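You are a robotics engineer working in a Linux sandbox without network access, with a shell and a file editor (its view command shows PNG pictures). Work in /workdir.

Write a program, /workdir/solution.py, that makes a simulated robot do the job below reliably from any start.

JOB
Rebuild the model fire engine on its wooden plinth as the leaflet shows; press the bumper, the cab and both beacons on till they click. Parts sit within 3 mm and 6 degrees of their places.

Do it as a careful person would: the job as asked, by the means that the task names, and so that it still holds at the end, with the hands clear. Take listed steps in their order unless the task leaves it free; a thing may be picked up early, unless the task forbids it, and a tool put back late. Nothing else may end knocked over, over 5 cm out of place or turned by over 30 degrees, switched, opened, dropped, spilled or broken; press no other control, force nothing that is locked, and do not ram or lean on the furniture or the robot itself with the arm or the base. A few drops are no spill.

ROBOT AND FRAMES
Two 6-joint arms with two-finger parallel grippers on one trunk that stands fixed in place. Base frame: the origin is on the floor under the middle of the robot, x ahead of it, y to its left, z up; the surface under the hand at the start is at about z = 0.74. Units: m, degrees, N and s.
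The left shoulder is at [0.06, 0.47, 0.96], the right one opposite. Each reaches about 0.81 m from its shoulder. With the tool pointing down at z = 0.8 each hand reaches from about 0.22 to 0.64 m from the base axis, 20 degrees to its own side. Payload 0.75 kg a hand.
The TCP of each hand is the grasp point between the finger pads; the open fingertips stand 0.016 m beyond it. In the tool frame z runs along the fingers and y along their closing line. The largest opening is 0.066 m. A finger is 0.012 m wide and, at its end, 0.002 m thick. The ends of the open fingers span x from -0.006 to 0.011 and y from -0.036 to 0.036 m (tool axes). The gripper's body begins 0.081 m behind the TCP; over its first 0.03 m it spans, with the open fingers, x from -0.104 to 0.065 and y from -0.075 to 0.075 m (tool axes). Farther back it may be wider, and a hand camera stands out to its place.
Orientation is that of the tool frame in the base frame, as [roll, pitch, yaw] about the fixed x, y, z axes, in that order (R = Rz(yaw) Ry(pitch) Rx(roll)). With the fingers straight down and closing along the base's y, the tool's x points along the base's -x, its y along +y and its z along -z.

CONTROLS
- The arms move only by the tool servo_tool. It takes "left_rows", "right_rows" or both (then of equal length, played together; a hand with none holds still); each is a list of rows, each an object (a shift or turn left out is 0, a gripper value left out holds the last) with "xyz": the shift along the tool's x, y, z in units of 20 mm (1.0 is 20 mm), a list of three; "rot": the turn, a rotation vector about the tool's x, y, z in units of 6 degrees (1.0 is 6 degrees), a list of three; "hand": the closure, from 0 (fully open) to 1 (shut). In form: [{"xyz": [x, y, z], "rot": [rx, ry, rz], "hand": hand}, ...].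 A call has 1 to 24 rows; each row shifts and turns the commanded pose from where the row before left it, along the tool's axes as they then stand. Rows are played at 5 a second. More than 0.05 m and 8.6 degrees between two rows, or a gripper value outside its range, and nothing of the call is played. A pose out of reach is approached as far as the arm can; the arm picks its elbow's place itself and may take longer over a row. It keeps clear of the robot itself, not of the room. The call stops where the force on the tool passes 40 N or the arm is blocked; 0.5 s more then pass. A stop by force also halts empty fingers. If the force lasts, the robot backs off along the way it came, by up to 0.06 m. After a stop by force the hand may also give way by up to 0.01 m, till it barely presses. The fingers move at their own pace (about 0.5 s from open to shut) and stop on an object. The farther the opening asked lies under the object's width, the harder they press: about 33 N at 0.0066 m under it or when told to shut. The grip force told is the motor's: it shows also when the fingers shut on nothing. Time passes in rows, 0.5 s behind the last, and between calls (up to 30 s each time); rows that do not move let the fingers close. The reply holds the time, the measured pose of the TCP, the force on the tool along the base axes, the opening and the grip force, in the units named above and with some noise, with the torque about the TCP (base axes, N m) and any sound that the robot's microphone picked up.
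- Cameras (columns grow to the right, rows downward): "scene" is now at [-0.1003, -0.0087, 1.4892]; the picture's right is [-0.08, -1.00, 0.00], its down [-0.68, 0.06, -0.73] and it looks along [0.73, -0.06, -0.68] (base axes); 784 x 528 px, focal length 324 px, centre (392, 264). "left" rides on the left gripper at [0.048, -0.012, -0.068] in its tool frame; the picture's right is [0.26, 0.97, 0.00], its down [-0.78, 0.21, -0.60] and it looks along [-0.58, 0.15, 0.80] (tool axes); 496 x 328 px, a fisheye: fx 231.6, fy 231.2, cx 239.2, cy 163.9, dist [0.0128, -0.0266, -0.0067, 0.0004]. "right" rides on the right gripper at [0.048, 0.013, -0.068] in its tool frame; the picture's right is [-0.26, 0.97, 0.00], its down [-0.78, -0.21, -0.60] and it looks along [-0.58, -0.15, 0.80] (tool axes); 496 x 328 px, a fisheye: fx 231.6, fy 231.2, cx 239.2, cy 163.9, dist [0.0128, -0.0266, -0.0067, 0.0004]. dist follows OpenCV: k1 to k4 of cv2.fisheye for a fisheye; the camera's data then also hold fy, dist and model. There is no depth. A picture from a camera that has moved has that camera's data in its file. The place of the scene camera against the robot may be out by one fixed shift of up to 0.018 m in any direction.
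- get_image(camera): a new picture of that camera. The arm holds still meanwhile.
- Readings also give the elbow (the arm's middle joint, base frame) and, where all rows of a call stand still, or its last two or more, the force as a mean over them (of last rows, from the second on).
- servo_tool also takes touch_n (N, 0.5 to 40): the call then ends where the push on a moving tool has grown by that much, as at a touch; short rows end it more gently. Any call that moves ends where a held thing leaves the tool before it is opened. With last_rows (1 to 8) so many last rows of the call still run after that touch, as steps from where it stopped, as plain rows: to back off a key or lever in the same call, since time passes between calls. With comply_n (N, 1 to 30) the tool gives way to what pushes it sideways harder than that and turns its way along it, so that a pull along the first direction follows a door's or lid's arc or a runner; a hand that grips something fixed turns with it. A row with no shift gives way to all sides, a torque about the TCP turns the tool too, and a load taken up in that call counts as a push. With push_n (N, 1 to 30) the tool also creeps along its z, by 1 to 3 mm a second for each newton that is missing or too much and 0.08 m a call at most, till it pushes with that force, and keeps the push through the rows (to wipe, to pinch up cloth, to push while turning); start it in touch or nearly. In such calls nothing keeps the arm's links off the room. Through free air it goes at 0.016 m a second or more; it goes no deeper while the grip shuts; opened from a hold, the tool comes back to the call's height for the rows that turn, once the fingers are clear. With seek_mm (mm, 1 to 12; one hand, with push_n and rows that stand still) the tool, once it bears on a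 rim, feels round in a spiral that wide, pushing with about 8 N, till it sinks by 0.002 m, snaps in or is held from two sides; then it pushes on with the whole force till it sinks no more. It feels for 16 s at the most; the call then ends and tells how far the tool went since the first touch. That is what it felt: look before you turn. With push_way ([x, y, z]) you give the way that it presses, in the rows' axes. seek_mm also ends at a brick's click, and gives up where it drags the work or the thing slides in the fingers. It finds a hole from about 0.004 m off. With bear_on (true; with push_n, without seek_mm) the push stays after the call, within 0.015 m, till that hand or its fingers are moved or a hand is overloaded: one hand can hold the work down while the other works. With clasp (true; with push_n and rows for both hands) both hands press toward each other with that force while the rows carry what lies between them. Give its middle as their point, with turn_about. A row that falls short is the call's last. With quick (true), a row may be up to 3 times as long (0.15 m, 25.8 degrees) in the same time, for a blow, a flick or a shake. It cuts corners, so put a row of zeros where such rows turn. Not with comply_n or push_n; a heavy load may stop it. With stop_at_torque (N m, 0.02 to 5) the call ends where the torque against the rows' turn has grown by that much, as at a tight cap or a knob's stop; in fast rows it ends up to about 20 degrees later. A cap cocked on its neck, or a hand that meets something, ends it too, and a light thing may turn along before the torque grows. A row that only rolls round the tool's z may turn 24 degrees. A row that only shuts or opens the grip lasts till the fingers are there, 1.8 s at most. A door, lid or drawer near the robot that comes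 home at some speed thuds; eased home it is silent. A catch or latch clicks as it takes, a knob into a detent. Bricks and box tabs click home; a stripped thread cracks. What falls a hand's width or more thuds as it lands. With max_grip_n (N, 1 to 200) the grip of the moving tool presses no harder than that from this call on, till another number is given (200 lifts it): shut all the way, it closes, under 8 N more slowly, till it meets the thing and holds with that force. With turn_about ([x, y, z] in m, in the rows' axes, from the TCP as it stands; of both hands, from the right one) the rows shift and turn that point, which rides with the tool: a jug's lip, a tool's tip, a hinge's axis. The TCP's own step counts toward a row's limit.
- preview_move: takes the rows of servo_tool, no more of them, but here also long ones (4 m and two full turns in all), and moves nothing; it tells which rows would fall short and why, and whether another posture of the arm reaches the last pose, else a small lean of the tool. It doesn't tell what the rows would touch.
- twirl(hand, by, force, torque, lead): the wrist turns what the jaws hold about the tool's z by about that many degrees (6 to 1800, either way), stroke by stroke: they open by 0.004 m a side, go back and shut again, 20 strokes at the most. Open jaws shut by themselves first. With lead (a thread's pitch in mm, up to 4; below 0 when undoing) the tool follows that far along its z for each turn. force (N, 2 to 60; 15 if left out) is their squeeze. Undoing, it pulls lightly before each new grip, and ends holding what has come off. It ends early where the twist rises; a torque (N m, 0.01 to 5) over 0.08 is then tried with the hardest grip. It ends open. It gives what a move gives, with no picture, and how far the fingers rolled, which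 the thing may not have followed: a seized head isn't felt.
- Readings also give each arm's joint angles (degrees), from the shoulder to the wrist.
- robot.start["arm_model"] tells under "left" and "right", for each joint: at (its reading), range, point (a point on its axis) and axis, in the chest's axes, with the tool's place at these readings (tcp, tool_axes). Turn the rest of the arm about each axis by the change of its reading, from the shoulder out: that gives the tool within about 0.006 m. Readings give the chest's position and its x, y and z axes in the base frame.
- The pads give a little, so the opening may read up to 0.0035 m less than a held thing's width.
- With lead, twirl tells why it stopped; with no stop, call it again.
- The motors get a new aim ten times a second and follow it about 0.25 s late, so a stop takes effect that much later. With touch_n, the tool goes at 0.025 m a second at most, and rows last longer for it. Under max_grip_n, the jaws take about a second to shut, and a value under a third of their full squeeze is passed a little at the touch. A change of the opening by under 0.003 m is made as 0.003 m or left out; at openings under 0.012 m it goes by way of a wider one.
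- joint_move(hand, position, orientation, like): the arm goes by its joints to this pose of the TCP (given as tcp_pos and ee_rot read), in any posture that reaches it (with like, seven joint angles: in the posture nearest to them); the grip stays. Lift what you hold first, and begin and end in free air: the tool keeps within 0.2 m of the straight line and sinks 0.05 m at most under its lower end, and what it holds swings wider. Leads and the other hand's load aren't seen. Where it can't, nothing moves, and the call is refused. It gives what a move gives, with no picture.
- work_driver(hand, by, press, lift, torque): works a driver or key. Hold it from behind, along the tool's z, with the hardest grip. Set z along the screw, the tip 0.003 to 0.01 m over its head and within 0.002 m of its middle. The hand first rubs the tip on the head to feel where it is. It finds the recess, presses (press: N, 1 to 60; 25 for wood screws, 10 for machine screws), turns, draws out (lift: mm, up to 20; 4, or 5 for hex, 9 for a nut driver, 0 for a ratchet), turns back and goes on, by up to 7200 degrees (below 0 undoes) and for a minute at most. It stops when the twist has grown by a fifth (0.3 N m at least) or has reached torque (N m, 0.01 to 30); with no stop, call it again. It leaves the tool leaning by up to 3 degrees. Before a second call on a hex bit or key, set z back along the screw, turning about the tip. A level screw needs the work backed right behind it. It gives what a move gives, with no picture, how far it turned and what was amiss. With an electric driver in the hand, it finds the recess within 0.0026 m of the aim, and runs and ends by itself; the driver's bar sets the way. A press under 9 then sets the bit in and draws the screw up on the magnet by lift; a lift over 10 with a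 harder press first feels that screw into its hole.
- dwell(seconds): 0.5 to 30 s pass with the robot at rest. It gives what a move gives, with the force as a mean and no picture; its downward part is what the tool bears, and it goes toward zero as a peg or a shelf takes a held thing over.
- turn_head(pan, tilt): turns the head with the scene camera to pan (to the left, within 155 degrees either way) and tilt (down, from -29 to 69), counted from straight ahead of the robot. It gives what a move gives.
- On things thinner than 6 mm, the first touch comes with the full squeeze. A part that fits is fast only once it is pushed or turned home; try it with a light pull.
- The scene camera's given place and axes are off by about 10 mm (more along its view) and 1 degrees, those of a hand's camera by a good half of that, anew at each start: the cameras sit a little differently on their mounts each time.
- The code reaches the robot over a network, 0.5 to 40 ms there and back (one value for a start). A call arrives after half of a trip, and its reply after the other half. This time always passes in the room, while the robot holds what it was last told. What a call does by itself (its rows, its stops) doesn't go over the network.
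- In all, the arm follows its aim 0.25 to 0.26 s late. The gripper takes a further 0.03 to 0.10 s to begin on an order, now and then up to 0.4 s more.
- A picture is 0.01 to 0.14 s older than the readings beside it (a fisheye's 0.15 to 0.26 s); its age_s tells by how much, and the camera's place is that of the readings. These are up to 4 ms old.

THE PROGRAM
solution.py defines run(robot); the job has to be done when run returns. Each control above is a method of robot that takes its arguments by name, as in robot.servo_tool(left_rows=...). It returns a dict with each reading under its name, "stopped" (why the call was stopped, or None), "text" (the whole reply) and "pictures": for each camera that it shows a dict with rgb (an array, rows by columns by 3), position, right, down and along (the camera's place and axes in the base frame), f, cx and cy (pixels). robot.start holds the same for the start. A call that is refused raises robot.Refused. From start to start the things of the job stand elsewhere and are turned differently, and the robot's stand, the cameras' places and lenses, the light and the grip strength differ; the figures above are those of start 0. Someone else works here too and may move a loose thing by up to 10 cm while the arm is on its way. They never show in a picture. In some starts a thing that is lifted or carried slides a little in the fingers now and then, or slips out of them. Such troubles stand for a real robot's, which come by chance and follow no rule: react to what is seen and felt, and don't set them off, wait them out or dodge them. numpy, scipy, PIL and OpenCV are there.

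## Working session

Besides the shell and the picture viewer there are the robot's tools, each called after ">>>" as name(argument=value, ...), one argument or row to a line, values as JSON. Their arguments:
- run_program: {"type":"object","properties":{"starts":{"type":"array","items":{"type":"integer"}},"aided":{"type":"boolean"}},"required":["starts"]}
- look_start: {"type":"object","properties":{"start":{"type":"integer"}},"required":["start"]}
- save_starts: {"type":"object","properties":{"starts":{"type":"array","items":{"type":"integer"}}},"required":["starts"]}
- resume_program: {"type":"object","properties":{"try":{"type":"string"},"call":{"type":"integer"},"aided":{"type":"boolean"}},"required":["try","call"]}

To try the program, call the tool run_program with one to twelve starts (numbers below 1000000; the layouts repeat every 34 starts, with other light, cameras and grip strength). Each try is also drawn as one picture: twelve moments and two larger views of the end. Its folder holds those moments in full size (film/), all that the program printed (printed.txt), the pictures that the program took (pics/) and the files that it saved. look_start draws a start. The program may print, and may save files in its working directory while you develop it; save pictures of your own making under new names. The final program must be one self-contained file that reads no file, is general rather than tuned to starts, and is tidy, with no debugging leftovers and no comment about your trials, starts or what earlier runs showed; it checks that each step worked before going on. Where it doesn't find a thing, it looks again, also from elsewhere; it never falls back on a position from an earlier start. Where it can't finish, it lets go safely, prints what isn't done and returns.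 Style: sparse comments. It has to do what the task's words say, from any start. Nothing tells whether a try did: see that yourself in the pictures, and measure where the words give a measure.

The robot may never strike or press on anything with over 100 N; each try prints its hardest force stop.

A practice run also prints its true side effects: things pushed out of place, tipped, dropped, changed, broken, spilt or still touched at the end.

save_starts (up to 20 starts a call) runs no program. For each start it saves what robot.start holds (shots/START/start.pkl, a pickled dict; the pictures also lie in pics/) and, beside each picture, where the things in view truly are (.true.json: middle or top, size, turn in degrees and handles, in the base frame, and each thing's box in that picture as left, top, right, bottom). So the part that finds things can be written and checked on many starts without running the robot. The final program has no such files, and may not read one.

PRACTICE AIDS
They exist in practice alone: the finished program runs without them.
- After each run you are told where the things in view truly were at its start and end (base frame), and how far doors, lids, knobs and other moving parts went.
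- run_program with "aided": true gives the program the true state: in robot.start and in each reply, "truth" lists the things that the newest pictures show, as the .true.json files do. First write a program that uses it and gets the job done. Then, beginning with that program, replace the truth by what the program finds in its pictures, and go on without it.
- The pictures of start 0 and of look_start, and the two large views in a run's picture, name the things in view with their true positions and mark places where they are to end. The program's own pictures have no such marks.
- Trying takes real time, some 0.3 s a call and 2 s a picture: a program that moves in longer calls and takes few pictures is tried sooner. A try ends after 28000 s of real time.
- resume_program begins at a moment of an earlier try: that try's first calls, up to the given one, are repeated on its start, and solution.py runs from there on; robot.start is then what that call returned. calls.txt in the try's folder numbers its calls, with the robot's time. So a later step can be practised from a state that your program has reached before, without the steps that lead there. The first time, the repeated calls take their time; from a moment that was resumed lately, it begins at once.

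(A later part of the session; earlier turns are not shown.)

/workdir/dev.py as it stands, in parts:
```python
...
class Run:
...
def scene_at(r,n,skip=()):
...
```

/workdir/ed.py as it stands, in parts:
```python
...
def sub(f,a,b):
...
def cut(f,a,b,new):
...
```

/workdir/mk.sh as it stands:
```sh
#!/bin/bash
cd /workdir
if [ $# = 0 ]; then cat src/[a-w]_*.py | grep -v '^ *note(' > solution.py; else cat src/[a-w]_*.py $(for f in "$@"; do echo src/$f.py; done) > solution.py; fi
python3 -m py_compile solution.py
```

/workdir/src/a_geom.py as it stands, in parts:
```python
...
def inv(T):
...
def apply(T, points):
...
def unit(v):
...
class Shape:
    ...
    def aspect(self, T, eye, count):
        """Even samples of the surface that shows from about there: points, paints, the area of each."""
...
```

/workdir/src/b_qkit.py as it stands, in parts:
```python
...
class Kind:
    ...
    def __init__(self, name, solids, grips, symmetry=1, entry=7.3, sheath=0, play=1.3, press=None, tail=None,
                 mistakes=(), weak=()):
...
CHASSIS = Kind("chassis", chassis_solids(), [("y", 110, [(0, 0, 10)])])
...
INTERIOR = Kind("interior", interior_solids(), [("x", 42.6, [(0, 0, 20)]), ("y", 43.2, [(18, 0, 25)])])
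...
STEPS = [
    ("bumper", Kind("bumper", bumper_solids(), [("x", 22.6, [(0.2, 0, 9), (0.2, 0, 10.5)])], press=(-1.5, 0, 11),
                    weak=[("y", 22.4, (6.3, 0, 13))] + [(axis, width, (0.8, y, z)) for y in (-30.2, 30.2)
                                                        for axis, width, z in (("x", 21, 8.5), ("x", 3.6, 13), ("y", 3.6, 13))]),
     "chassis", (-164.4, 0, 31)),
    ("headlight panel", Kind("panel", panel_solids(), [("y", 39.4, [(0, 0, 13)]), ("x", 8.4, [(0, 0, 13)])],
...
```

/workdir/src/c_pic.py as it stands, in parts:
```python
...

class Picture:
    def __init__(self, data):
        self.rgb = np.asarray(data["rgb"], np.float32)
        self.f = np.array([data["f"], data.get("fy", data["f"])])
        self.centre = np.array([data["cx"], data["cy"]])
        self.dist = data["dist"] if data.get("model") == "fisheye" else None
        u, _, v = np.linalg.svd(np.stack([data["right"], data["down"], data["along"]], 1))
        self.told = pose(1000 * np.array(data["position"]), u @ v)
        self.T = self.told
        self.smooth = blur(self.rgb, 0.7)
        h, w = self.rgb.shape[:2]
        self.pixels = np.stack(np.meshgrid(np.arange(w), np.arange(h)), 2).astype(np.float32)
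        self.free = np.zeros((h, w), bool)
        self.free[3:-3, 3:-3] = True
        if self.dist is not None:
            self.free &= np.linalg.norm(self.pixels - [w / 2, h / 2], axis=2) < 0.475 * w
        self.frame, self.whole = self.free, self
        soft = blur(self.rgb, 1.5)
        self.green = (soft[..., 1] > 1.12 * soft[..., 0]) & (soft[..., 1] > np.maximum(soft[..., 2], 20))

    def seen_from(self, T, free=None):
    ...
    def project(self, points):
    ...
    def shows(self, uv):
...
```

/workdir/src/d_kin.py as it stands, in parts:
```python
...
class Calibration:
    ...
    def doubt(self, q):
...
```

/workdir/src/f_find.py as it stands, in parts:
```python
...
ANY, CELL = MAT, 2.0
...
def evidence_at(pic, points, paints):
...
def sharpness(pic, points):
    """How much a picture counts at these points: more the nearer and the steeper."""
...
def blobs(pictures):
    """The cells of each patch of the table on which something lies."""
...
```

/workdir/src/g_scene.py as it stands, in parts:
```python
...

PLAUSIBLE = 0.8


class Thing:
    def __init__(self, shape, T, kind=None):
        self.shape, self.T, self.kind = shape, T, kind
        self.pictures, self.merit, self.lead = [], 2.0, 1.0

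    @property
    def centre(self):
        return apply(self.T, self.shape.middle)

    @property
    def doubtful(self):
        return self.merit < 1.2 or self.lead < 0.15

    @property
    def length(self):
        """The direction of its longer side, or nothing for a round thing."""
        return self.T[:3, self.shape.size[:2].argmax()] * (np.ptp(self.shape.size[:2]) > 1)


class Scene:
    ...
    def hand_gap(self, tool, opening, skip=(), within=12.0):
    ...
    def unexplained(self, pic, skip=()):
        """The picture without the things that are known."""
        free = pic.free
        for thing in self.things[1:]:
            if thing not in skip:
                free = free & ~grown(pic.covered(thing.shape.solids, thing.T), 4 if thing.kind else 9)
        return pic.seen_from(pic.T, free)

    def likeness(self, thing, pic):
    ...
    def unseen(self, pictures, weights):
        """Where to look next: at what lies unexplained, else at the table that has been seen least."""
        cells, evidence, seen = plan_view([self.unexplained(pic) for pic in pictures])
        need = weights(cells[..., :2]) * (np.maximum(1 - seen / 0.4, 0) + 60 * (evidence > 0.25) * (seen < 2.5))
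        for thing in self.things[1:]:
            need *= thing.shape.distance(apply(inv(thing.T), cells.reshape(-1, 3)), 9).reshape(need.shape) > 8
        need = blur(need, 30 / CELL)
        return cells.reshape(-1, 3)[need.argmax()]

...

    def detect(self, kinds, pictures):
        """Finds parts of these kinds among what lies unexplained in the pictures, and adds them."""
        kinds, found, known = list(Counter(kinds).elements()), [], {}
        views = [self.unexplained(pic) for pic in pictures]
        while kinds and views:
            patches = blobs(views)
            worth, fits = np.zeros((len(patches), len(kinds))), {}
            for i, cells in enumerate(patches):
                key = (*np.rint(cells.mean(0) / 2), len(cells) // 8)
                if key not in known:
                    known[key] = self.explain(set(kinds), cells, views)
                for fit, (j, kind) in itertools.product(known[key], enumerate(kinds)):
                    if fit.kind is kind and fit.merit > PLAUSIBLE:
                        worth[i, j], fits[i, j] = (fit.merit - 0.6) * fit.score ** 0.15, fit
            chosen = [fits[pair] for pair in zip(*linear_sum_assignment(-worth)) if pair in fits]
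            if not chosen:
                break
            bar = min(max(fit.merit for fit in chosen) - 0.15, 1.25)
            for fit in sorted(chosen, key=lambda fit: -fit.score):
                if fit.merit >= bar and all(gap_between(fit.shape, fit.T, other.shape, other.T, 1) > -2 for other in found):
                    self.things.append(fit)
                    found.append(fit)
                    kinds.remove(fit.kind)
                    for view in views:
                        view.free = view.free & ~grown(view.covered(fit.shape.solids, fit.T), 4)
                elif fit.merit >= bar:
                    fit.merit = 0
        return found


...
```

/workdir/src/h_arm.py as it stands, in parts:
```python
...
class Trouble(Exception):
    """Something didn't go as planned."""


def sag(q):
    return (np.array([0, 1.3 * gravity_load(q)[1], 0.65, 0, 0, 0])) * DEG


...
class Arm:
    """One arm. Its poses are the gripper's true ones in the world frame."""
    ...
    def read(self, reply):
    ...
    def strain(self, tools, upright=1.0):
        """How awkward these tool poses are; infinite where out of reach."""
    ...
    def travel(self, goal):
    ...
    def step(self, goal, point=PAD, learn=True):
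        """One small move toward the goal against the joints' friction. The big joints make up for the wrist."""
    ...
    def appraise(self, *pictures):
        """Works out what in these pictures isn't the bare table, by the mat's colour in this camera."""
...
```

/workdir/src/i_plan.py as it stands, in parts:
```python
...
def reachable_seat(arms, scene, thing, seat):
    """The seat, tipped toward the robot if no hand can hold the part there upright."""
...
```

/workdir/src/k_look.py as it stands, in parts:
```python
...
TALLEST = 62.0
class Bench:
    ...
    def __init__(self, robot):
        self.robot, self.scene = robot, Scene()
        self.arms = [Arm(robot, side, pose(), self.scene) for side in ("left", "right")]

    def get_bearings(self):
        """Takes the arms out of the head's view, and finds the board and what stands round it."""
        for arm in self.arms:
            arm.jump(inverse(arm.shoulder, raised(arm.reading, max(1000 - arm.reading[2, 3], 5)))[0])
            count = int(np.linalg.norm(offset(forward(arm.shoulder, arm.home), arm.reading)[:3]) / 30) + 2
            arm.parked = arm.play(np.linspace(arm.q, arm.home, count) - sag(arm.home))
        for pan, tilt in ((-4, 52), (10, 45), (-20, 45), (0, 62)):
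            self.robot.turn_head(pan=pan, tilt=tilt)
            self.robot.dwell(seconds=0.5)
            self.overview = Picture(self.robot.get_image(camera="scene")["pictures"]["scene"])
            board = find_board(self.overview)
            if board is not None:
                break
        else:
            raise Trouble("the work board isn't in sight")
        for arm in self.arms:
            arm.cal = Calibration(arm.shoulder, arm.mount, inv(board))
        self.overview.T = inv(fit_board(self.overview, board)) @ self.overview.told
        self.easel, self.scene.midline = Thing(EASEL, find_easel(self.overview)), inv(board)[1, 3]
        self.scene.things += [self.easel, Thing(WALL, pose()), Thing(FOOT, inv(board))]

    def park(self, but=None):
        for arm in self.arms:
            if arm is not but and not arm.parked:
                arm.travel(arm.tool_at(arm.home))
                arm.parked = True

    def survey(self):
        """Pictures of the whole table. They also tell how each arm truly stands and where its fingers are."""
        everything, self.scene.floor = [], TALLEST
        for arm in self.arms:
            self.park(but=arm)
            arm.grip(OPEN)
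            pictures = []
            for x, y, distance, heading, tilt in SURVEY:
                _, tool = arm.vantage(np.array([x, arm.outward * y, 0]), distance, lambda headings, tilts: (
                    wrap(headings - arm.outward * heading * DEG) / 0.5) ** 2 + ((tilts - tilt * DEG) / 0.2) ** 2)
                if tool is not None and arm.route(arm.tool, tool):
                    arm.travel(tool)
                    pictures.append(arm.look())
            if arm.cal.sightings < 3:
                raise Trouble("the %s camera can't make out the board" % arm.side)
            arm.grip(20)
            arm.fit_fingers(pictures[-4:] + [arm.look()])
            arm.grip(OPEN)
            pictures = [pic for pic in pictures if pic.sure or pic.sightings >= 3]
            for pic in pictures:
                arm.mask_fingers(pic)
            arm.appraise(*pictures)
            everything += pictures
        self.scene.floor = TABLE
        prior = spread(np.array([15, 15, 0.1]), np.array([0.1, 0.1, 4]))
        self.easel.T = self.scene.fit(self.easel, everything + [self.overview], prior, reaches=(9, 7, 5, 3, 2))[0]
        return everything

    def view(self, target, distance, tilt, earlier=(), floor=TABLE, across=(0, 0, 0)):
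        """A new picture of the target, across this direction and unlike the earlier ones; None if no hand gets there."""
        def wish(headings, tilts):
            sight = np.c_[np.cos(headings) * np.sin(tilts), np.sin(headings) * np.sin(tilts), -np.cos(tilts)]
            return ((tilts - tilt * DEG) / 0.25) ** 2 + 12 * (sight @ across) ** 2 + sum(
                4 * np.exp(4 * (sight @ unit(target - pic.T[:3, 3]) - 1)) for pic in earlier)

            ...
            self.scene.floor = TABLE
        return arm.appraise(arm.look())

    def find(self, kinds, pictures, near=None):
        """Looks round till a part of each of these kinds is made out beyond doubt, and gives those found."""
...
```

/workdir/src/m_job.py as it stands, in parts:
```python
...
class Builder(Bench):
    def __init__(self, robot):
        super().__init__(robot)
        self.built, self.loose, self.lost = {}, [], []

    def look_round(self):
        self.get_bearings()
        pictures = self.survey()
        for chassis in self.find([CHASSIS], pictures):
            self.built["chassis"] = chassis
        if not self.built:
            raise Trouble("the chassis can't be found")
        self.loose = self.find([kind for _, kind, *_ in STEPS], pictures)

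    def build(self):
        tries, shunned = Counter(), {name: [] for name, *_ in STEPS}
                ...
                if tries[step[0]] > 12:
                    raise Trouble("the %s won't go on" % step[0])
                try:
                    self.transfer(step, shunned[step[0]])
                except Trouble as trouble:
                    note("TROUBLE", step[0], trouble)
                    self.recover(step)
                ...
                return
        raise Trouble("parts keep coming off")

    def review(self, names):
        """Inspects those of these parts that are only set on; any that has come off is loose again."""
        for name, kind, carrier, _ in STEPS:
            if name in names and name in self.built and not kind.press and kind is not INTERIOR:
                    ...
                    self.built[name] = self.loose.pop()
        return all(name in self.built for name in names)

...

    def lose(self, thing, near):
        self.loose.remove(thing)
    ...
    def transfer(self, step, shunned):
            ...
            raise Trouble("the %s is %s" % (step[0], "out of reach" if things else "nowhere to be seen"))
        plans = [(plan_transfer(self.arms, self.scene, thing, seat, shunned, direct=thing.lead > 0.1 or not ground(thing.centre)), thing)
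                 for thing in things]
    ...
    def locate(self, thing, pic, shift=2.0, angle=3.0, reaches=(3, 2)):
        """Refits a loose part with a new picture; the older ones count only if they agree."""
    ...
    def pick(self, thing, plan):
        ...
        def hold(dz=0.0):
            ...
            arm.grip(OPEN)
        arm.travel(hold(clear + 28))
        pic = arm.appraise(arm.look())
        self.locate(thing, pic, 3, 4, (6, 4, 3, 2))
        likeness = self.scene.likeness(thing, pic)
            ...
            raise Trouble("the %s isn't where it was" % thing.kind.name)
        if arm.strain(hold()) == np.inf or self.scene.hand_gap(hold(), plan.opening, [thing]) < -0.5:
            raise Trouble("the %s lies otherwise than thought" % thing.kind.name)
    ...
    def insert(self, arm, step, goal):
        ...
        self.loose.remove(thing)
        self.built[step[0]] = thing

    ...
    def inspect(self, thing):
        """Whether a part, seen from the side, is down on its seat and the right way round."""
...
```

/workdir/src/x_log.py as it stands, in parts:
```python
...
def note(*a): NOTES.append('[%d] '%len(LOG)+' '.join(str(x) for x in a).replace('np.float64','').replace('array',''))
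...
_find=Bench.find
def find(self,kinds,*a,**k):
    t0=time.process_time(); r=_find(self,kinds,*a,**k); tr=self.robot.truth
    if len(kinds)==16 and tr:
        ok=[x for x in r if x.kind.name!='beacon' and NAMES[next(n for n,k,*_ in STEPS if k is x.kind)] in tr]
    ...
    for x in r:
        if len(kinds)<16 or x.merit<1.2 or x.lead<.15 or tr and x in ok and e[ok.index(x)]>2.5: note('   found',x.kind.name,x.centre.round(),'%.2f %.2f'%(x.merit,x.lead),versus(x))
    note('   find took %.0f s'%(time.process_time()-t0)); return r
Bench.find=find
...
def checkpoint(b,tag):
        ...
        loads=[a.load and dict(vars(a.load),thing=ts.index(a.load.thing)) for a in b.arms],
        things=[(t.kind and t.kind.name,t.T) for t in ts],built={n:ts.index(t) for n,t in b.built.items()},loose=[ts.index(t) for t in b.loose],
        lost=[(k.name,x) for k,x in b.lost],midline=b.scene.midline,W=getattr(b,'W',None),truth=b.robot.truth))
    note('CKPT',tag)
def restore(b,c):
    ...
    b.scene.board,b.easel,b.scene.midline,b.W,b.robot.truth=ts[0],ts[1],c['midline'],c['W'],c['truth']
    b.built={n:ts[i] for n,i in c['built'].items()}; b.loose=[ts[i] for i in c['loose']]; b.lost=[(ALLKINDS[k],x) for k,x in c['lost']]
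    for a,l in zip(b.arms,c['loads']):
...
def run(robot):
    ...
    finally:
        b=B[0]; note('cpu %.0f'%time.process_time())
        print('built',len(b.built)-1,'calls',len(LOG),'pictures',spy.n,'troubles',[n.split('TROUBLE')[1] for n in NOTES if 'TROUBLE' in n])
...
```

```bash
cd /workdir && cat ed.py; cat > r3.py <<'E'
from dev import *
def bare(sc,thing,pic):
    points,paints,each=thing.shape.aspect(thing.T,pic.T[:3,3],200)
    e=evidence_at(pic,apply(thing.T,points),ANY)
    return (e<-0.5).mean(),(e!=0).mean(),sharpness(pic,thing.centre)
rows=[]; strays=[]
for d in sys.argv[1:]:
    r=Run(d); notes=open(r.d+'/notes.txt').read().split('\n')
    ns=[]
    for i,l in enumerate(notes):
        if 'likeness' in l and 'locate' in notes[i-1]: ns.append(int(notes[i-1].split()[2]))
        if 'SITS' in l: ns.append(-int([w for w in l.split() if w.isdigit()][0]))
    mats={s:Arm.__new__(Arm) for s in ('left','right')}
    for a in mats.values(): a.mats=[]
    for n in ns:
        pic=r.pic(abs(n)); mats[pic.side].appraise(pic); sc=scene_at(r,abs(n))
        for t in sc.things[2:]:
            if t.kind is not CHASSIS and t.centre[2]<34:
                b,v,s=bare(sc,t,pic)
                if v>.3 and s>.1 and b>.2: print(d,n,t.kind.name,t.centre.round(),'bare %.2f vis %.2f sharp %.2f'%(b,v,s))
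                rows.append((b,v,s))
        if n>0:
            tool=pic.T@inv(pic.mount)
            for c in blobs([sc.unexplained(pic)]):
                dist=np.linalg.norm(c[:,:2]-tool[:2,3],axis=1).min()
                if dist<90 and len(c)>25: print(d,n,'STRAY',c.mean(0).round(),len(c)*4,'dist %.0f'%dist)
rows=np.array(rows); print(((rows[:,1]>.3)&(rows[:,2]>.1)).sum())
E
(python3 r3.py 021_start109 021_start111 020_start106 > /tmp/a.txt 2>&1 & python3 r3.py 021_start114 021_start116 020_start79 > /tmp/b.txt 2>&1; wait); cat /tmp/a.txt /tmp/b.txt | cut -c5- | head -120
```

```text
def _p(f): return '/workdir/src/'+f+('' if f.endswith('.py') else '.py')
def sub(f,a,b):
    s=open(_p(f)).read(); assert s.count(a)==1,(f,a,s.count(a)); open(_p(f),'w').write(s.replace(a,b))
def cut(f,a,b,new):
    s=open(_p(f)).read(); assert s.count(a)==1,(f,a,s.count(a)); i=s.index(a); j=s.index(b,i) if b else len(s); open(_p(f),'w').write(s[:i]+new+s[j:])
start109 45 STRAY [284. 282.  -3.] 260 dist 7
start109 119 STRAY [ 158. -446.   -3.] 124 dist 83
start109 119 STRAY [ 184. -369.   -3.] 1120 dist 1
start111 51 STRAY [225. 258.  -3.] 152 dist 49
start111 58 STRAY [173. 263.  -3.] 192 dist 76
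start111 70 STRAY [-38. 479.  -3.] 164 dist 48
start111 70 STRAY [ 19. 469.  -3.] 812 dist 38
start111 112 STRAY [ 181. -326.   -3.] 192 dist 60
start111 112 STRAY [ 195. -267.   -3.] 692 dist 2
start111 118 STRAY [ 181. -357.   -3.] 132 dist 28
start106 64 bumper [-41.  41.   9.] bare 0.28 vis 0.94 sharp 1.98
start106 64 STRAY [-24.  58.   5.] 784 dist 22
start106 75 STRAY [ 45. 341.   5.] 260 dist 15
start106 75 STRAY [ 52. 320.   5.] 424 dist 0
start106 110 STRAY [177. 320.  -3.] 1048 dist 60
start106 110 STRAY [249. 224.  -3.] 228 dist 51
start106 110 STRAY [255. 294.  -3.] 180 dist 8
start106 157 STRAY [-88. 457.  -3.] 188 dist 58
start106 157 STRAY [-50. 453.  -3.] 320 dist 49
start106 199 STRAY [ 174. -233.   -3.] 264 dist 45
start106 199 STRAY [ 194. -294.   -3.] 124 dist 23
start106 199 STRAY [ 250. -267.   -3.] 320 dist 11

start114 49 STRAY [ 92. 447.  -3.] 104 dist 76
start114 55 STRAY [174. 295.  -3.] 104 dist 8
start114 73 STRAY [ -5. 445.  -3.] 376 dist 44
start114 73 STRAY [ 62. 472.  -3.] 732 dist 43
start114 73 STRAY [110. 448.  -3.] 196 dist 51
start114 118 STRAY [ 178. -322.   -3.] 244 dist 82
start114 118 STRAY [ 273. -300.   -3.] 108 dist 14
start116 46 STRAY [176. 380.  -3.] 548 dist 20
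start116 124 STRAY [ 174. -416.   -3.] 248 dist 25
start116 124 STRAY [ 188. -391.   -3.] 172 dist 17
start116 124 STRAY [ 174. -339.   -3.] 176 dist 24
start116 124 STRAY [ 207. -370.   -3.] 108 dist 35
start79 38 STRAY [200. 131.  -3.] 760 dist 44
start79 43 STRAY [ 71. 354.   5.] 536 dist 19
start79 57 basket boom [-109.  -15.    6.] bare 0.93 vis 0.95 sharp 1.18
start79 57 STRAY [-83. -64.   5.] 3388 dist 43
start79 62 basket boom [-109.  -15.    6.] bare 1.00 vis 1.00 sharp 0.64
start79 62 STRAY [-85. -83.   5.] 5228 dist 36
start79 68 STRAY [199. 138.  -3.] 600 dist 69
start79 80 STRAY [-78. 477.  -3.] 312 dist 47
start79 80 STRAY [-11. 512.  -3.] 188 dist 42
start79 80 STRAY [  9. 462.  -3.] 264 dist 36
start79 101 basket boom [-109.  -15.    6.] bare 0.66 vis 0.67 sharp 0.70
start79 101 STRAY [-88. -12.   5.] 2376 dist 84
start79 107 basket boom [-109.  -15.    6.] bare 0.43 vis 0.49 sharp 0.50
start79 107 STRAY [ -86. -190.    5.] 324 dist 41
start79 107 STRAY [-84. -79.   5.] 3356 dist 71
start79 -113 basket boom [-109.  -15.    6.] bare 0.35 vis 0.41 sharp 0.48
start79 120 STRAY [ 176. -386.   -3.] 448 dist 13
start79 120 STRAY [ 174. -301.   -3.] 492 dist 9
start79 126 STRAY [  74. -446.   -3.] 176 dist 47
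start79 126 STRAY [ 126. -446.   -3.] 204 dist 64
start79 132 basket boom [-109.  -15.    6.] bare 0.29 vis 0.31 sharp 1.70
start79 132 STRAY [-84.  -5.   5.] 1208 dist 39
start79 138 basket boom [-109.  -15.    6.] bare 0.57 vis 0.57 sharp 2.07
start79 138 STRAY [-87.  -5.   5.] 2256 dist 11
```

```bash
cd /workdir && git status 2>/dev/null | head -3; grep -n "loose\|\.lost\|\.lose(" src/[a-w]_*.py | cut -c1-150; grep -n "\[4[2-4]\]\|locate 43\|locate 42" runs/020_start79/notes.txt | head -5; grep -n "locate 43 \|locate 44 " -B3 -A3 runs/020_start79/notes.txt | cut -c1-200; sed -n 1,30p src/a_geom.py
```

```text
src/e_load.py:58:        loose = spread(np.array([2, 0.2, 2]), np.array([0.3, 4, 0.3]))
src/e_load.py:59:        guesses.append(fit_shape(shape, self.place, view, loose, (10, 7, 5, 3, 2))[0])
src/g_scene.py:133:        """A loose part fitted from each of these poses, and from those that it is easily taken for."""
src/m_job.py:22:        self.built, self.loose, self.lost = {}, [], []
src/m_job.py:31:        self.loose = self.find([kind for _, kind, *_ in STEPS], pictures)
src/m_job.py:51:        """Inspects those of these parts that are only set on; any that has come off is loose again."""
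src/m_job.py:54:                self.loose.append(self.built.pop(name))
src/m_job.py:55:                if self.inspect(self.loose[-1]):
src/m_job.py:56:                    self.built[name] = self.loose.pop()
src/m_job.py:63:        self.loose.remove(thing)
src/m_job.py:65:        self.lost.append((thing.kind, near))
src/m_job.py:70:        while self.lost:
src/m_job.py:71:            missing, near = self.lost.pop()
src/m_job.py:72:            self.loose += self.find([missing], [], near)
src/m_job.py:73:        if not any(thing.kind is kind for thing in self.loose):
src/m_job.py:74:            self.loose += self.find([kind], [])
src/m_job.py:75:        things = [thing for thing in self.loose if thing.kind is kind]
src/m_job.py:110:                self.lose(arm.load.thing, arm.tool[:3, 3])
src/m_job.py:125:        """Refits a loose part with a new picture; the older ones count only if they agree."""
src/m_job.py:147:            self.lose(thing, thing.centre)
src/m_job.py:170:            self.lose(thing, thing.centre)
src/m_job.py:208:            self.lose(load.thing, load.thing.centre)
src/m_job.py:253:        self.loose.remove(thing)
src/m_job.py:335:            self.lose(thing, thing.centre)
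59:[225]    locate 43 0.17 0.58 -0.00 -0.00 0.00 -0.04 share 0.14 TRUTH [ 4.1 -5.3 -0.7] yaw 2 tilt 0/0
56-[205]    astray -2.10 0.90 0.61 0.01 -1.01 1.63 [-1.82  1.12  0.75]
57-[208]    follow 7 match 0.63/0.64 share 0.82/0.81
58-[208]    in hand 42 -0.25 -0.03 0.16 0.01 -0.18 -0.03 width 7.0 TRUTH [ 1.8 -1.8  0.2] yaw 2 tilt 16/1
59:[225]    locate 43 0.17 0.58 -0.00 -0.00 0.00 -0.04 share 0.14 TRUTH [ 4.1 -5.3 -0.7] yaw 2 tilt 0/0
60-[225]    set down, likeness 0.66
61-[225] CKPT headlight panel
62-[225] find 0 0 of 1 []
"""Builds the model fire engine on its plinth, step by step as the leaflet shows.

Lengths are in mm, angles in radians, poses are 4 x 4 matrices. The world frame lies in the
middle of the work board's top; the board's printed grid tells where a hand camera truly is.
"""
import contextlib
import copy
import itertools
from collections import Counter

import cv2
import numpy as np
from scipy.optimize import linear_sum_assignment
from scipy.spatial import ConvexHull
from scipy.spatial.transform import Rotation

DEG = np.pi / 180
UP = np.array([0.0, 0.0, 1.0])


# Geometry

def rx(a):
    c, s = np.cos(a), np.sin(a)
    return np.array([[1, 0, 0], [0, c, -s], [0, s, c]])


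def ry(a):
    c, s = np.cos(a), np.sin(a)
    return np.array([[c, 0, s], [0, 1, 0], [-s, 0, c]])
```

```bash
cd /workdir && cat > /tmp/e1.py <<'E'
from ed import *
sub('a_geom','import copy\nimport itertools','import copy\nimport functools\nimport itertools')
sub('c_pic','''class Picture:
''','''@functools.cache
def pixel_grid(width, height):
    return np.stack(np.meshgrid(np.arange(width), np.arange(height)), 2).astype(np.float32)


class Picture:
''')
sub('c_pic','self.pixels = np.stack(np.meshgrid(np.arange(w), np.arange(h)), 2).astype(np.float32)','self.pixels = pixel_grid(w, h)')
sub('c_pic','self.frame, self.whole = self.free, self','self.frame = self.free')
sub('g_scene','''        return pic.seen_from(pic.T, free)
''','''        view = pic.seen_from(pic.T, free)
        view.whole = pic
        return view
''')
sub('g_scene',' + 60 * (evidence > 0.25) * (seen < 2.5))',' + 60 * (evidence > 0.25))')
sub('g_scene','''    def detect(self, kinds, pictures):
        """Finds parts of these kinds among what lies unexplained in the pictures, and adds them."""
        kinds, found, known = list(Counter(kinds).elements()), [], {}
        views = [self.unexplained(pic) for pic in pictures]
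''','''    def missing(self, kinds):
        return list((Counter(kinds) - Counter(thing.kind for thing in self.things)).elements())

    def detect(self, kinds, pictures, least=0.8):
        """Finds the missing parts of these kinds among what lies unexplained in the pictures, and adds them."""
        kinds, found, known = self.missing(kinds), [], {}
        views = [self.unexplained(pic) for pic in pictures if kinds]
''')
sub('g_scene','fit.merit > PLAUSIBLE','fit.merit > least')
sub('g_scene','PLAUSIBLE = 0.8\n\n\n','')
sub('g_scene','''    @property
    def length(self):''','''    def gone(self, pic):
        """Whether the picture shows the bare table where it is thought to lie."""
        if apply(self.T, self.shape.corners)[:, 2].min() > 3 or sharpness(pic, self.centre) < 0.25:
            return False
        evidence = evidence_at(pic, apply(self.T, self.shape.aspect(self.T, pic.T[:3, 3], 200)[0]), ANY)
        return (evidence < -0.5).sum() > max(0.25 * len(evidence), 0.45 * np.count_nonzero(evidence))

    @property
    def length(self):''')
sub('h_arm','''    """Something didn't go as planned."""
''','''    """Something didn't go as planned."""


class Defeat(Exception):
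    """The job can't be finished."""
''')
sub('k_look','''for side in ("left", "right")]
''','''for side in ("left", "right")]
        self.built, self.clues, self.examined = {}, [], []

    @property
    def loose(self):
        placed = [*self.built.values(), *(arm.load.thing for arm in self.arms if arm.load)]
        return [thing for thing in self.scene.things if thing.kind and thing not in placed]

    def lose(self, thing, near):
        self.scene.things.remove(thing)
        self.clues.append(np.r_[near[:2], 0])

    def look(self, arm, but=None):
        """A new picture. Parts that it shows to have left their places are forgotten."""
        pic = arm.appraise(arm.look())
        for thing in self.loose:
            if thing is not but and thing.gone(pic):
                note("   GONE", thing.kind.name, thing.centre, pic.n)
                self.lose(thing, thing.centre)
        return pic

    def note_strays(self, pic, near):
        """Takes anything unknown on the board near this spot for a clue, once."""
        for cells in blobs([self.scene.unexplained(pic)]):
            cells = cells[cells[:, 2] > 0]
            if len(cells) > 40 and np.linalg.norm(cells - near, axis=1).min() < 110 and all(
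                    np.linalg.norm(cells - spot, axis=1).min() > 10 for spot in self.examined):
                note("   STRAY", cells.mean(0), len(cells), pic.n)
                self.examined.append(cells[len(cells) // 2])
                self.clues.append(self.examined[-1])
''')
sub('k_look','''        return arm.appraise(arm.look())

''','''        return self.look(arm)

''')
cut('k_look','    def find(self, kinds, pictures, near=None):',None,'''    def find(self, kinds, pictures=()):
        """Looks round, first where the clues lead, till a part of each of these kinds is made out beyond doubt."""
        looked = [spot for i, spot in enumerate(self.clues) if all(np.linalg.norm(spot - other) > 80 for other in self.clues[:i])]
        pictures = [*pictures, *filter(None, [self.view(spot, 220, 15, floor=TALLEST) for spot in looked])]

        def weights(xy):
            def round_about(spot, radius):
                return np.exp(-((xy - spot[:2]) ** 2).sum(-1) / radius ** 2)

            weight = np.where((xy[..., 0] < 340) & (np.abs(xy[..., 1]) < 480), 1.0, 0.1)
            weight *= 0.02 + sum(round_about(spot, 140) for spot in self.clues)
            return weight * np.prod([1 - 0.9 * round_about(spot, 50) for spot in looked], 0)

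        def sights(thing, distance=200, central=0.95):
            return [pic for pic in pictures if np.linalg.norm(pic.T[:3, 3] - thing.centre) < distance
                    and pic.shows(pic.project(thing.centre)) and pic.T[:3, 2] @ unit(thing.centre - pic.T[:3, 3]) > central]

        for turns_left in range(24, -1, -1):
            found = self.scene.detect(kinds, pictures)
            # A part that was moved between the pictures shows only in the latest ones.
            if not found and len(pictures) > 4 and (found := self.scene.detect(kinds, pictures[-4:], 1.1)):
                pictures = pictures[-4:]
            doubtful = [thing for thing in found if len(sights(thing)) < 3 * thing.doubtful + (thing.lead < 0.08)
                        or len(sights(thing, 350, 0.7)) < 3]
            missing, sure = self.scene.missing(kinds), set(self.scene.things) - set(doubtful)
            note("find", len(pictures), "missing", [k.name for k in missing], [(t.kind.name, t.centre.round(), round(t.merit, 2), round(t.lead, 2)) for t in doubtful])
            if not turns_left or not missing and not doubtful:
                break
            views = [self.view(thing.centre, max(125, thing.shape.radius + 70), 42, sights(thing), across=thing.length)
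                     for thing in sorted(doubtful, key=lambda thing: thing.centre[1])]
            if missing:
                target = self.scene.unseen(pictures, weights)
                earlier = [pic for pic in pictures if pic.shows(pic.project(target))][-2:]
                views.append(self.view(target, 200, 15, earlier, TALLEST))
                looked.append(target)
                note("   looked at", target)
            elif not any(views):
                break
            pictures = pictures[-34:] if sure <= set(self.scene.things) else []
            pictures += filter(None, views)
            self.scene.things = [thing for thing in self.scene.things if thing not in doubtful]
        self.clues = []
''')
sub('k_look','''raise Trouble("the work board isn't''','''raise Defeat("the work board isn't''')
sub('k_look','''raise Trouble("the %s camera can't''','''raise Defeat("the %s camera can't''')
cut('m_job','''    def __init__(self, robot):
        super()''','    def build(self)','''    def look_round(self):
        self.get_bearings()
        pictures = self.survey()
        self.find([CHASSIS], pictures)
        if not self.loose:
            raise Defeat("the chassis can't be found")
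        self.built["chassis"], = self.loose
        self.find(PARTS, pictures)

''')
sub('m_job','''raise Trouble("the %s won't go on"''','''raise Defeat("the %s won't go on"''')
sub('m_job','raise Trouble("parts keep','raise Defeat("parts keep')
cut('m_job','        for name, kind, carrier, _ in STEPS:','        return all(name in','''        for name, kind, *_ in STEPS:
            if name in names and name in self.built and not kind.press and kind is not INTERIOR:
                thing = self.built.pop(name)
                if self.inspect(thing):
                    self.built[name] = thing
''')
cut('m_job','    def lose(self, thing, near):','        plans = [(plan_transfer','''    def at_hand(self, kind):
        """The loose parts of this kind, once all that is in doubt has been looked into."""
        for _ in range(3):
            if self.clues or self.scene.missing([kind] * PARTS.count(kind)):
                self.find(PARTS)
            if things := [thing for thing in self.loose if thing.kind is kind]:
                return things
        raise Defeat("the %s is nowhere to be seen" % kind.name)

    def transfer(self, step, shunned):
        """Takes the part to its seat, or to where it can be taken better."""
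        things = self.at_hand(step[1])
        seat = reachable_seat(self.arms, self.scene, things[0], self.seat(step))
        if seat is None:
            raise Defeat("the %s's seat is out of reach" % step[0])
''')
sub('m_job','''        arm.travel(hold(clear + 28))
        pic = arm.appraise(arm.look())
''','''        arm.travel(hold(max(clear + 28, TALLEST - tips[:, 2].min())))
        pic = self.look(arm, thing)
''')
sub('m_job','''        if arm.strain(hold()) == np.inf or self.scene.hand_gap(hold(), plan''','''        self.note_strays(pic, thing.centre)
        if self.clues:
            raise Trouble("things have been moved")
        if arm.strain(hold()) == np.inf or self.scene.hand_gap(hold(), plan''')
sub('m_job','''        pic = arm.appraise(arm.look())
        self.locate(load.thing''','''        pic = self.look(arm, load.thing)
        self.locate(load.thing''')
sub('m_job','''        self.loose.remove(thing)
        self.built[step[0]]''','''        self.built[step[0]]''')
sub('m_job','''    except Trouble as trouble:
        print("Stopped''','''    except (Trouble, Defeat) as trouble:
        print("Stopped''')
open('/workdir/src/b_qkit.py','a').write('PARTS = [kind for _, kind, *_ in STEPS]\n')
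sub('x_log','t0=time.process_time(); r=_find(self,kinds,*a,**k); tr=self.robot.truth\n    if len(kinds)==16 and tr:','t0=time.process_time(); was=list(self.scene.things); _find(self,kinds,*a,**k); tr=self.robot.truth; r=[t for t in self.scene.things if t not in was]\n    if len(r)>10 and tr:')
sub('x_log','if len(kinds)<16 or','if len(r)<=10 or')
sub('x_log',"time.process_time()-t0)); return r","time.process_time()-t0))")
sub('x_log',",loose=[ts.index(t) for t in b.loose],\n        lost=[(k.name,x) for k,x in b.lost],",",clues=b.clues,\n        ")
sub('x_log',"; b.loose=[ts[i] for i in c['loose']]; b.lost=[(ALLKINDS[k],x) for k,x in c['lost']]","; b.clues=c.get('clues',[])")
sub('x_log',"note('cpu %.0f'%time.process_time())","import resource; note('cpu %.0f rss %.0f'%(time.process_time(),resource.getrusage(0).ru_maxrss/1024))")
E
python3 /tmp/e1.py 2>&1 || PYTHONPATH=/workdir python3 /tmp/e1.py; tail -25 src/b_qkit.py; grep -n "whole" src/*.py | cut -c1-120; cat fake2.py | head -40
```

```text
     "main boom", (16.7, 0, 14.6)),
    ("basket", Kind("basket", basket_solids(), [("y", 36, [(0, 0, 15), (0, 0, 20)]), ("x", 23.8, [(0, 0, 17)])], 2, 6.8, play=0.7),
     "basket boom", (100.9, 0, 2.8)),
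]

# The leaflet's stand, the wall beside the table, and the robot's own foot (in the base frame).
SHEET = np.array([137, 211, 269.0])
EASEL = Shape([(WHITE, np.array([(x, s * SHEET[1], z) for x, z in ((0, 0), SHEET[::2], (176, 0)) for s in (1, -1)]))], 4)
WALL = Shape([block(WHITE, (-500, 700), (-650, -555), (-8, 600))], 8)
FOOT = Shape([block(BLACK, (-200, 182), 620, (700, 836))], 8)

# The gripper in its tool frame; a finger's y counts outward from its pad.
FINGER = Shape([
    (BLACK, np.array([(x, y, 16) for x in (-1.1, 8.9) for y in (0, 1.7)]
                     + [(x, y, -36) for x in (-19.6, 18.9) for y in (5, 25)])),
    (BLACK, np.array([(x, y, z) for x, z in ((18.9, -36), (31, -45), (36, -54), (36, -75), (-33, -75), (-19.6, -36))
                      for y in (5 - 0.09 * (z + 36), 27)]))])
FINGERTIP = Shape(FINGER.solids[:1])
BODY = Shape([block(BLACK, 34, 75, (-113, -81)), block(BLACK, (-104, -30), 24, (-175, -81)),
              block(BLACK, (30, 66), 26, (-100, -60)), block(BLACK, 40, 40, (-240, -110))], 4)


def finger_poses(tool, opening):
    return [tool @ pose((0, s * opening / 2, 0), np.diag([1, s, 1])) for s in (1, -1)]
PARTS = [kind for _, kind, *_ in STEPS]
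src/c_pic.py:183:    """Shifts of T by whole cells, each with how well it suits the board's outline and heavy lines."""
src/g_scene.py:101:        view.whole = pic
src/g_scene.py:140:        pictures, fits = [view.whole for view in views], []
src/h_arm.py:92:            whole = offset(goal, self.told)
src/h_arm.py:93:            count = int(max(np.linalg.norm(whole[:3]) / 48, np.linalg.norm(whole[3:]) / (8.3 * DEG))) + 
src/h_arm.py:95:                step = whole.reshape(2, 3) @ self.told[:3, :3] / count
src/h_arm.py:97:                self.told = nudge(self.told, whole / count)
src/k_look.py:76:        """Pictures of the whole table. They also tell how each arm truly stands and where its fingers 
# dry run with the scene given: checks the job code for slips of the pen
import sys; src=open('/workdir/fake.py').read().replace('run(Fake(int(sys.argv[1])))',''); exec(src)
import os; sys.path.insert(0,'/workdir'); os.chdir('/workdir'); import lay
W,P=lay.layout(int(sys.argv[1])); os.chdir('/tmp/fk'); real=ns['Scene'].detect; calls=[]
def detect(self,kinds,pics):
    calls.append(1); out=[]
    if len(calls)==2: return []
    for n,k,*_ in STEPS+[('chassis',CHASSIS)]:
        if list(Counter(kinds).elements()).count(k)>[t.kind for t in out].count(k):
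            t=Thing(k.shape,resting(k.shape,P.get(n,pose((-100,30*len(out)-300,0)))),k); t.lead=1 if len(calls)>3 or n!='siren' else 0; out.append(t); self.things.append(t)
    return out
ns['Scene'].detect=detect; ns['Scene'].likeness=lambda *a:1.2; ns['Scene'].favours=lambda *a:0.; ns['red_match']=lambda *a:0.; ns['fit_shape']=lambda shape,T,*a,**k:(T,np.eye(6),.8)
_g=ns['Arm'].grip
def grip(self,o,**k):
    r=_g(self,o,**k)
    if k: w=float(NOTES[max(i for i,n in enumerate(NOTES) if 'PLAN' in n)].split('width ')[1].split()[0]); self.width=w; self.robot.robot.r[self.side+'_gripper_width']=w/1000
    return r
ns['Arm'].grip=grip; ns['stiction']=lambda q:np.zeros(6)
run(Fake(int(sys.argv[1])))
```

```bash
cd /workdir && cat > /tmp/e2.py <<'E'
from ed import *
sub('b_qkit','PARTS = [kind for _, kind, *_ in STEPS]\n','')
sub('b_qkit',''' (100.9, 0, 2.8)),
]
''',''' (100.9, 0, 2.8)),
]
PARTS = [kind for _, kind, *_ in STEPS]
''')
s=open('/workdir/fake2.py').read()
s=s.replace("def detect(self,kinds,pics):\n","def detect(self,kinds,pics,least=0):\n    kinds=self.missing(kinds)\n").replace("ns['Scene'].detect=detect;","ns['Scene'].detect=detect; ns['Thing'].gone=lambda *a:False; ns['Bench'].note_strays=lambda *a:0;")
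open('/workdir/fake2.py','w').write(s)
E
PYTHONPATH=/workdir python3 /tmp/e2.py && ./mk.sh x_log && time python3 fake2.py 18 | tail -8; grep -E "press|PRESS|snap|>>" runs/021_start117/notes.txt | head -24 | cut -c1-170
```

```text
No click was heard from the bumper.
No click was heard from the cab.
No click was heard from the beacon.
No click was heard from the beacon.
built 16 calls 1346 pictures 181 troubles []
[267] CKPT press bumper
[267]    PRESS bumper [ 0.08 -0.07 -0.99] [-0.76  0.64 -0.1 ] 0.2
[287]    press 6 0 [-0.   -0.09  0.14  0.   -0.15 -0.  ] [ 73.46 163.73  47.82] [-2.3, 1.4, 9.5] 
[288]    press 10 0 [-0.01 -0.03  0.01  0.1   0.02  0.04] [ 73.56 163.98  47.84] [-0.5, 0.6, 11.0] 
[289]    press 14 0 [ 0.02 -0.   -0.01 -0.02  0.02  0.13] [ 73.54 163.85  47.74] [-6.7, 5.1, 13.2] 
[290]    press 18 0 [-0.01  0.28 -0.55  0.01  0.67 -0.12] [ 73.23 163.82  47.61] [-8.4, 6.9, 15.8] 
[291]    >> servo_tool stopped in row 5 (left hand): the force on the tool passed its limit at 40 N (the readings are from after the  []
[291]    press 18 1 [-0.06  0.1  -0.35 -0.75  0.13  0.1 ] [ 72.35 160.57  48.4 ] [-2.6, 1.8, 0.0] 
[293]    PRESS bumper [ 0.05 -0.09 -0.99] [-1.   -0.   -0.05] 0.2
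[317]    press 6 0 [-0.08  0.05 -0.15  0.25  0.15 -0.09] [ 72.61 165.58  44.25] [-7.9, 5.6, 2.1] 
[318]    press 10 0 [-0.08  0.03 -0.07  0.13 -0.11  0.08] [ 72.83 164.92  44.13] [-6.1, 4.3, 4.8] 
[319]    press 14 0 [-0.06  0.03 -0.02  0.05 -0.22  0.04] [ 72.92 164.78  43.92] [0.5, -0.7, 7.6] 
[320]    press 18 0 [ 0.05  0.18 -0.27 -0.23  0.04 -0.05] [ 73.03 164.81  43.76] [-11.7, 7.6, 8.3] 
[321]    press 18 1 [ 0.08  0.2  -0.26 -0.32 -0.05  0.03] [ 73.23 164.68  43.55] [-0.1, 1.5, 10.4] 
[322]    press 22 0 [-0.03  0.22 -0.34  0.05  0.11 -0.36] [ 73.07 164.87  43.65] [-8.0, 6.3, 10.0] 
[323]    >> servo_tool None ['heard: snap']
[323]    press 26 0 [-0.07  0.19 -0.06  0.05 -0.21  0.12] [ 72.59 164.94  42.53] [4.1, -3.8, 14.5] snap
real	1m16.468s
user	1m11.671s
sys	0m4.234s
```

```bash
cd /workdir && for s in 109 111 114 116; do echo == $s; grep -E 'TROUBLE|STEADY|steady|tipping|cpu|False.*TRUTH|>> .*stopped' runs/021_start$s/notes.txt | cut -c1-200; grep -c PLAN runs/021_start$s/notes.txt; done; grep -B14 -A12 "TROUBLE turret" runs/021_start109/notes.txt | cut -c1-190
```

```text
== 109
[1019] TROUBLE turret the grip on the turret missed
[1231]    STEADY [ 0.12 -0.66 -0.74] 10.9 280.10586098318566
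[1254]    steady at [ 0.12 -1.48  1.13]
[1345] cpu 288
19
== 111
[1361]    STEADY [ 0.51 -0.43 -0.74] 10.2 302.97365803093874
[1379]    steady at [-1.97 -0.38  1.24]
[1455] cpu 238
17
== 114
[1235]    STEADY [ 0.12 -0.66 -0.74] 10.3 282.3406191915976
[1249]    steady at [ 0.45 -0.25  0.7 ]
[1325] cpu 258
17
== 116
[1309]    STEADY [ 0.12 -0.66 -0.74] 10.6 282.0517830109809
[1332]    steady at [0.28 0.47 0.73]
[1401] cpu 255
18
[985]    down 6.3 [ 0.1  -0.05  5.83] [ 0.01 -0.09 -0.08] [-6.9, -4.8, 2.3]
[986]    down 4.8 [0.   0.14 4.61] [-0.   -0.1   0.01] [-8.9, -5.5, 3.1]
[987]    down 3.3 [-0.27  0.54  3.81] [-0.01 -0.2   0.17] [-3.3, -2.9, 3.5]
[988]    down 1.8 [-0.09  0.18  0.94] [-0.12 -0.11  0.2 ] [-9.1, -5.1, 2.3]
[989]    down 0.3 [-0.    0.28  0.64] [-0.12 -0.11  0.3 ] [-9.0, -6.5, 4.2]
[990]    down -1.2 [-0.08  0.68  0.04] [-0.12 -0.11  0.19] [-4.2, -3.6, 7.3]
[1001]    SITS locker 124 -0.08 0.09 0.06 0.11 -0.40 -0.08 [(-0.95)] there 0.46
[1001]    RESULT locker 124 True TRUTH [-0.6  0.2  0.4] yaw -0 tilt 0/0
[1001] CKPT turret
[1001] PLAN turret right cost 0.0 width 21.2 opening 37.2 [-104.65 -299.53   16.6 ] -> [  72.53 -130.63   64.15] True [ 0.  0. -1.]
[1004]    locate 125 0.02 -0.09 0.01 0.00 -0.00 0.17 share 0.57 TRUTH [ 1.1  0.4 -0.4] yaw -123 tilt 0/0
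[1004]    likeness 1.48
[1010]    locate 126 0.01 0.00 0.01 -0.00 -0.00 -0.14 share 0.58 TRUTH [ 1.1  0.4 -0.4] yaw -123 tilt 0/0
[1018]    gripped 29.0 22.7
[1019] TROUBLE turret the grip on the turret missed
[1021] CKPT turret
[1021] find 0 0 of 1 []
[1024]    looked at [-106. -300.    5.]
[1024] find 1 1 of 1 [('turret', ([-104., -299.,   17.]), (1.54), (1.35))]
[1028] find 2 1 of 1 [('turret', ([-104., -299.,   17.]), (1.68), 1)]
[1033] find 3 1 of 1 []
[1033]    found turret [-105. -299.   17.] 1.67 1.00 TRUTH [ 0.   1.3 -0.3] yaw 1 tilt 0/0
[1033]    find took 3 s
[1033] PLAN turret right cost 0.0 width 21.2 opening 37.2 [-104.55 -299.5    16.6 ] -> [  72.53 -130.63   64.15] True [ 0. -0. -1.]
[1037]    locate 130 -0.03 0.01 -0.01 -0.00 -0.00 -0.05 share 0.79 TRUTH [ 0.   1.3 -0.3] yaw -179 tilt 0/0
[1037]    likeness 1.67
[1046]    locate 131 -0.06 0.01 -0.00 -0.01 -0.01 -0.12 share 0.79 TRUTH [ 0.1  1.3 -0.3] yaw -179 tilt 0/0
```

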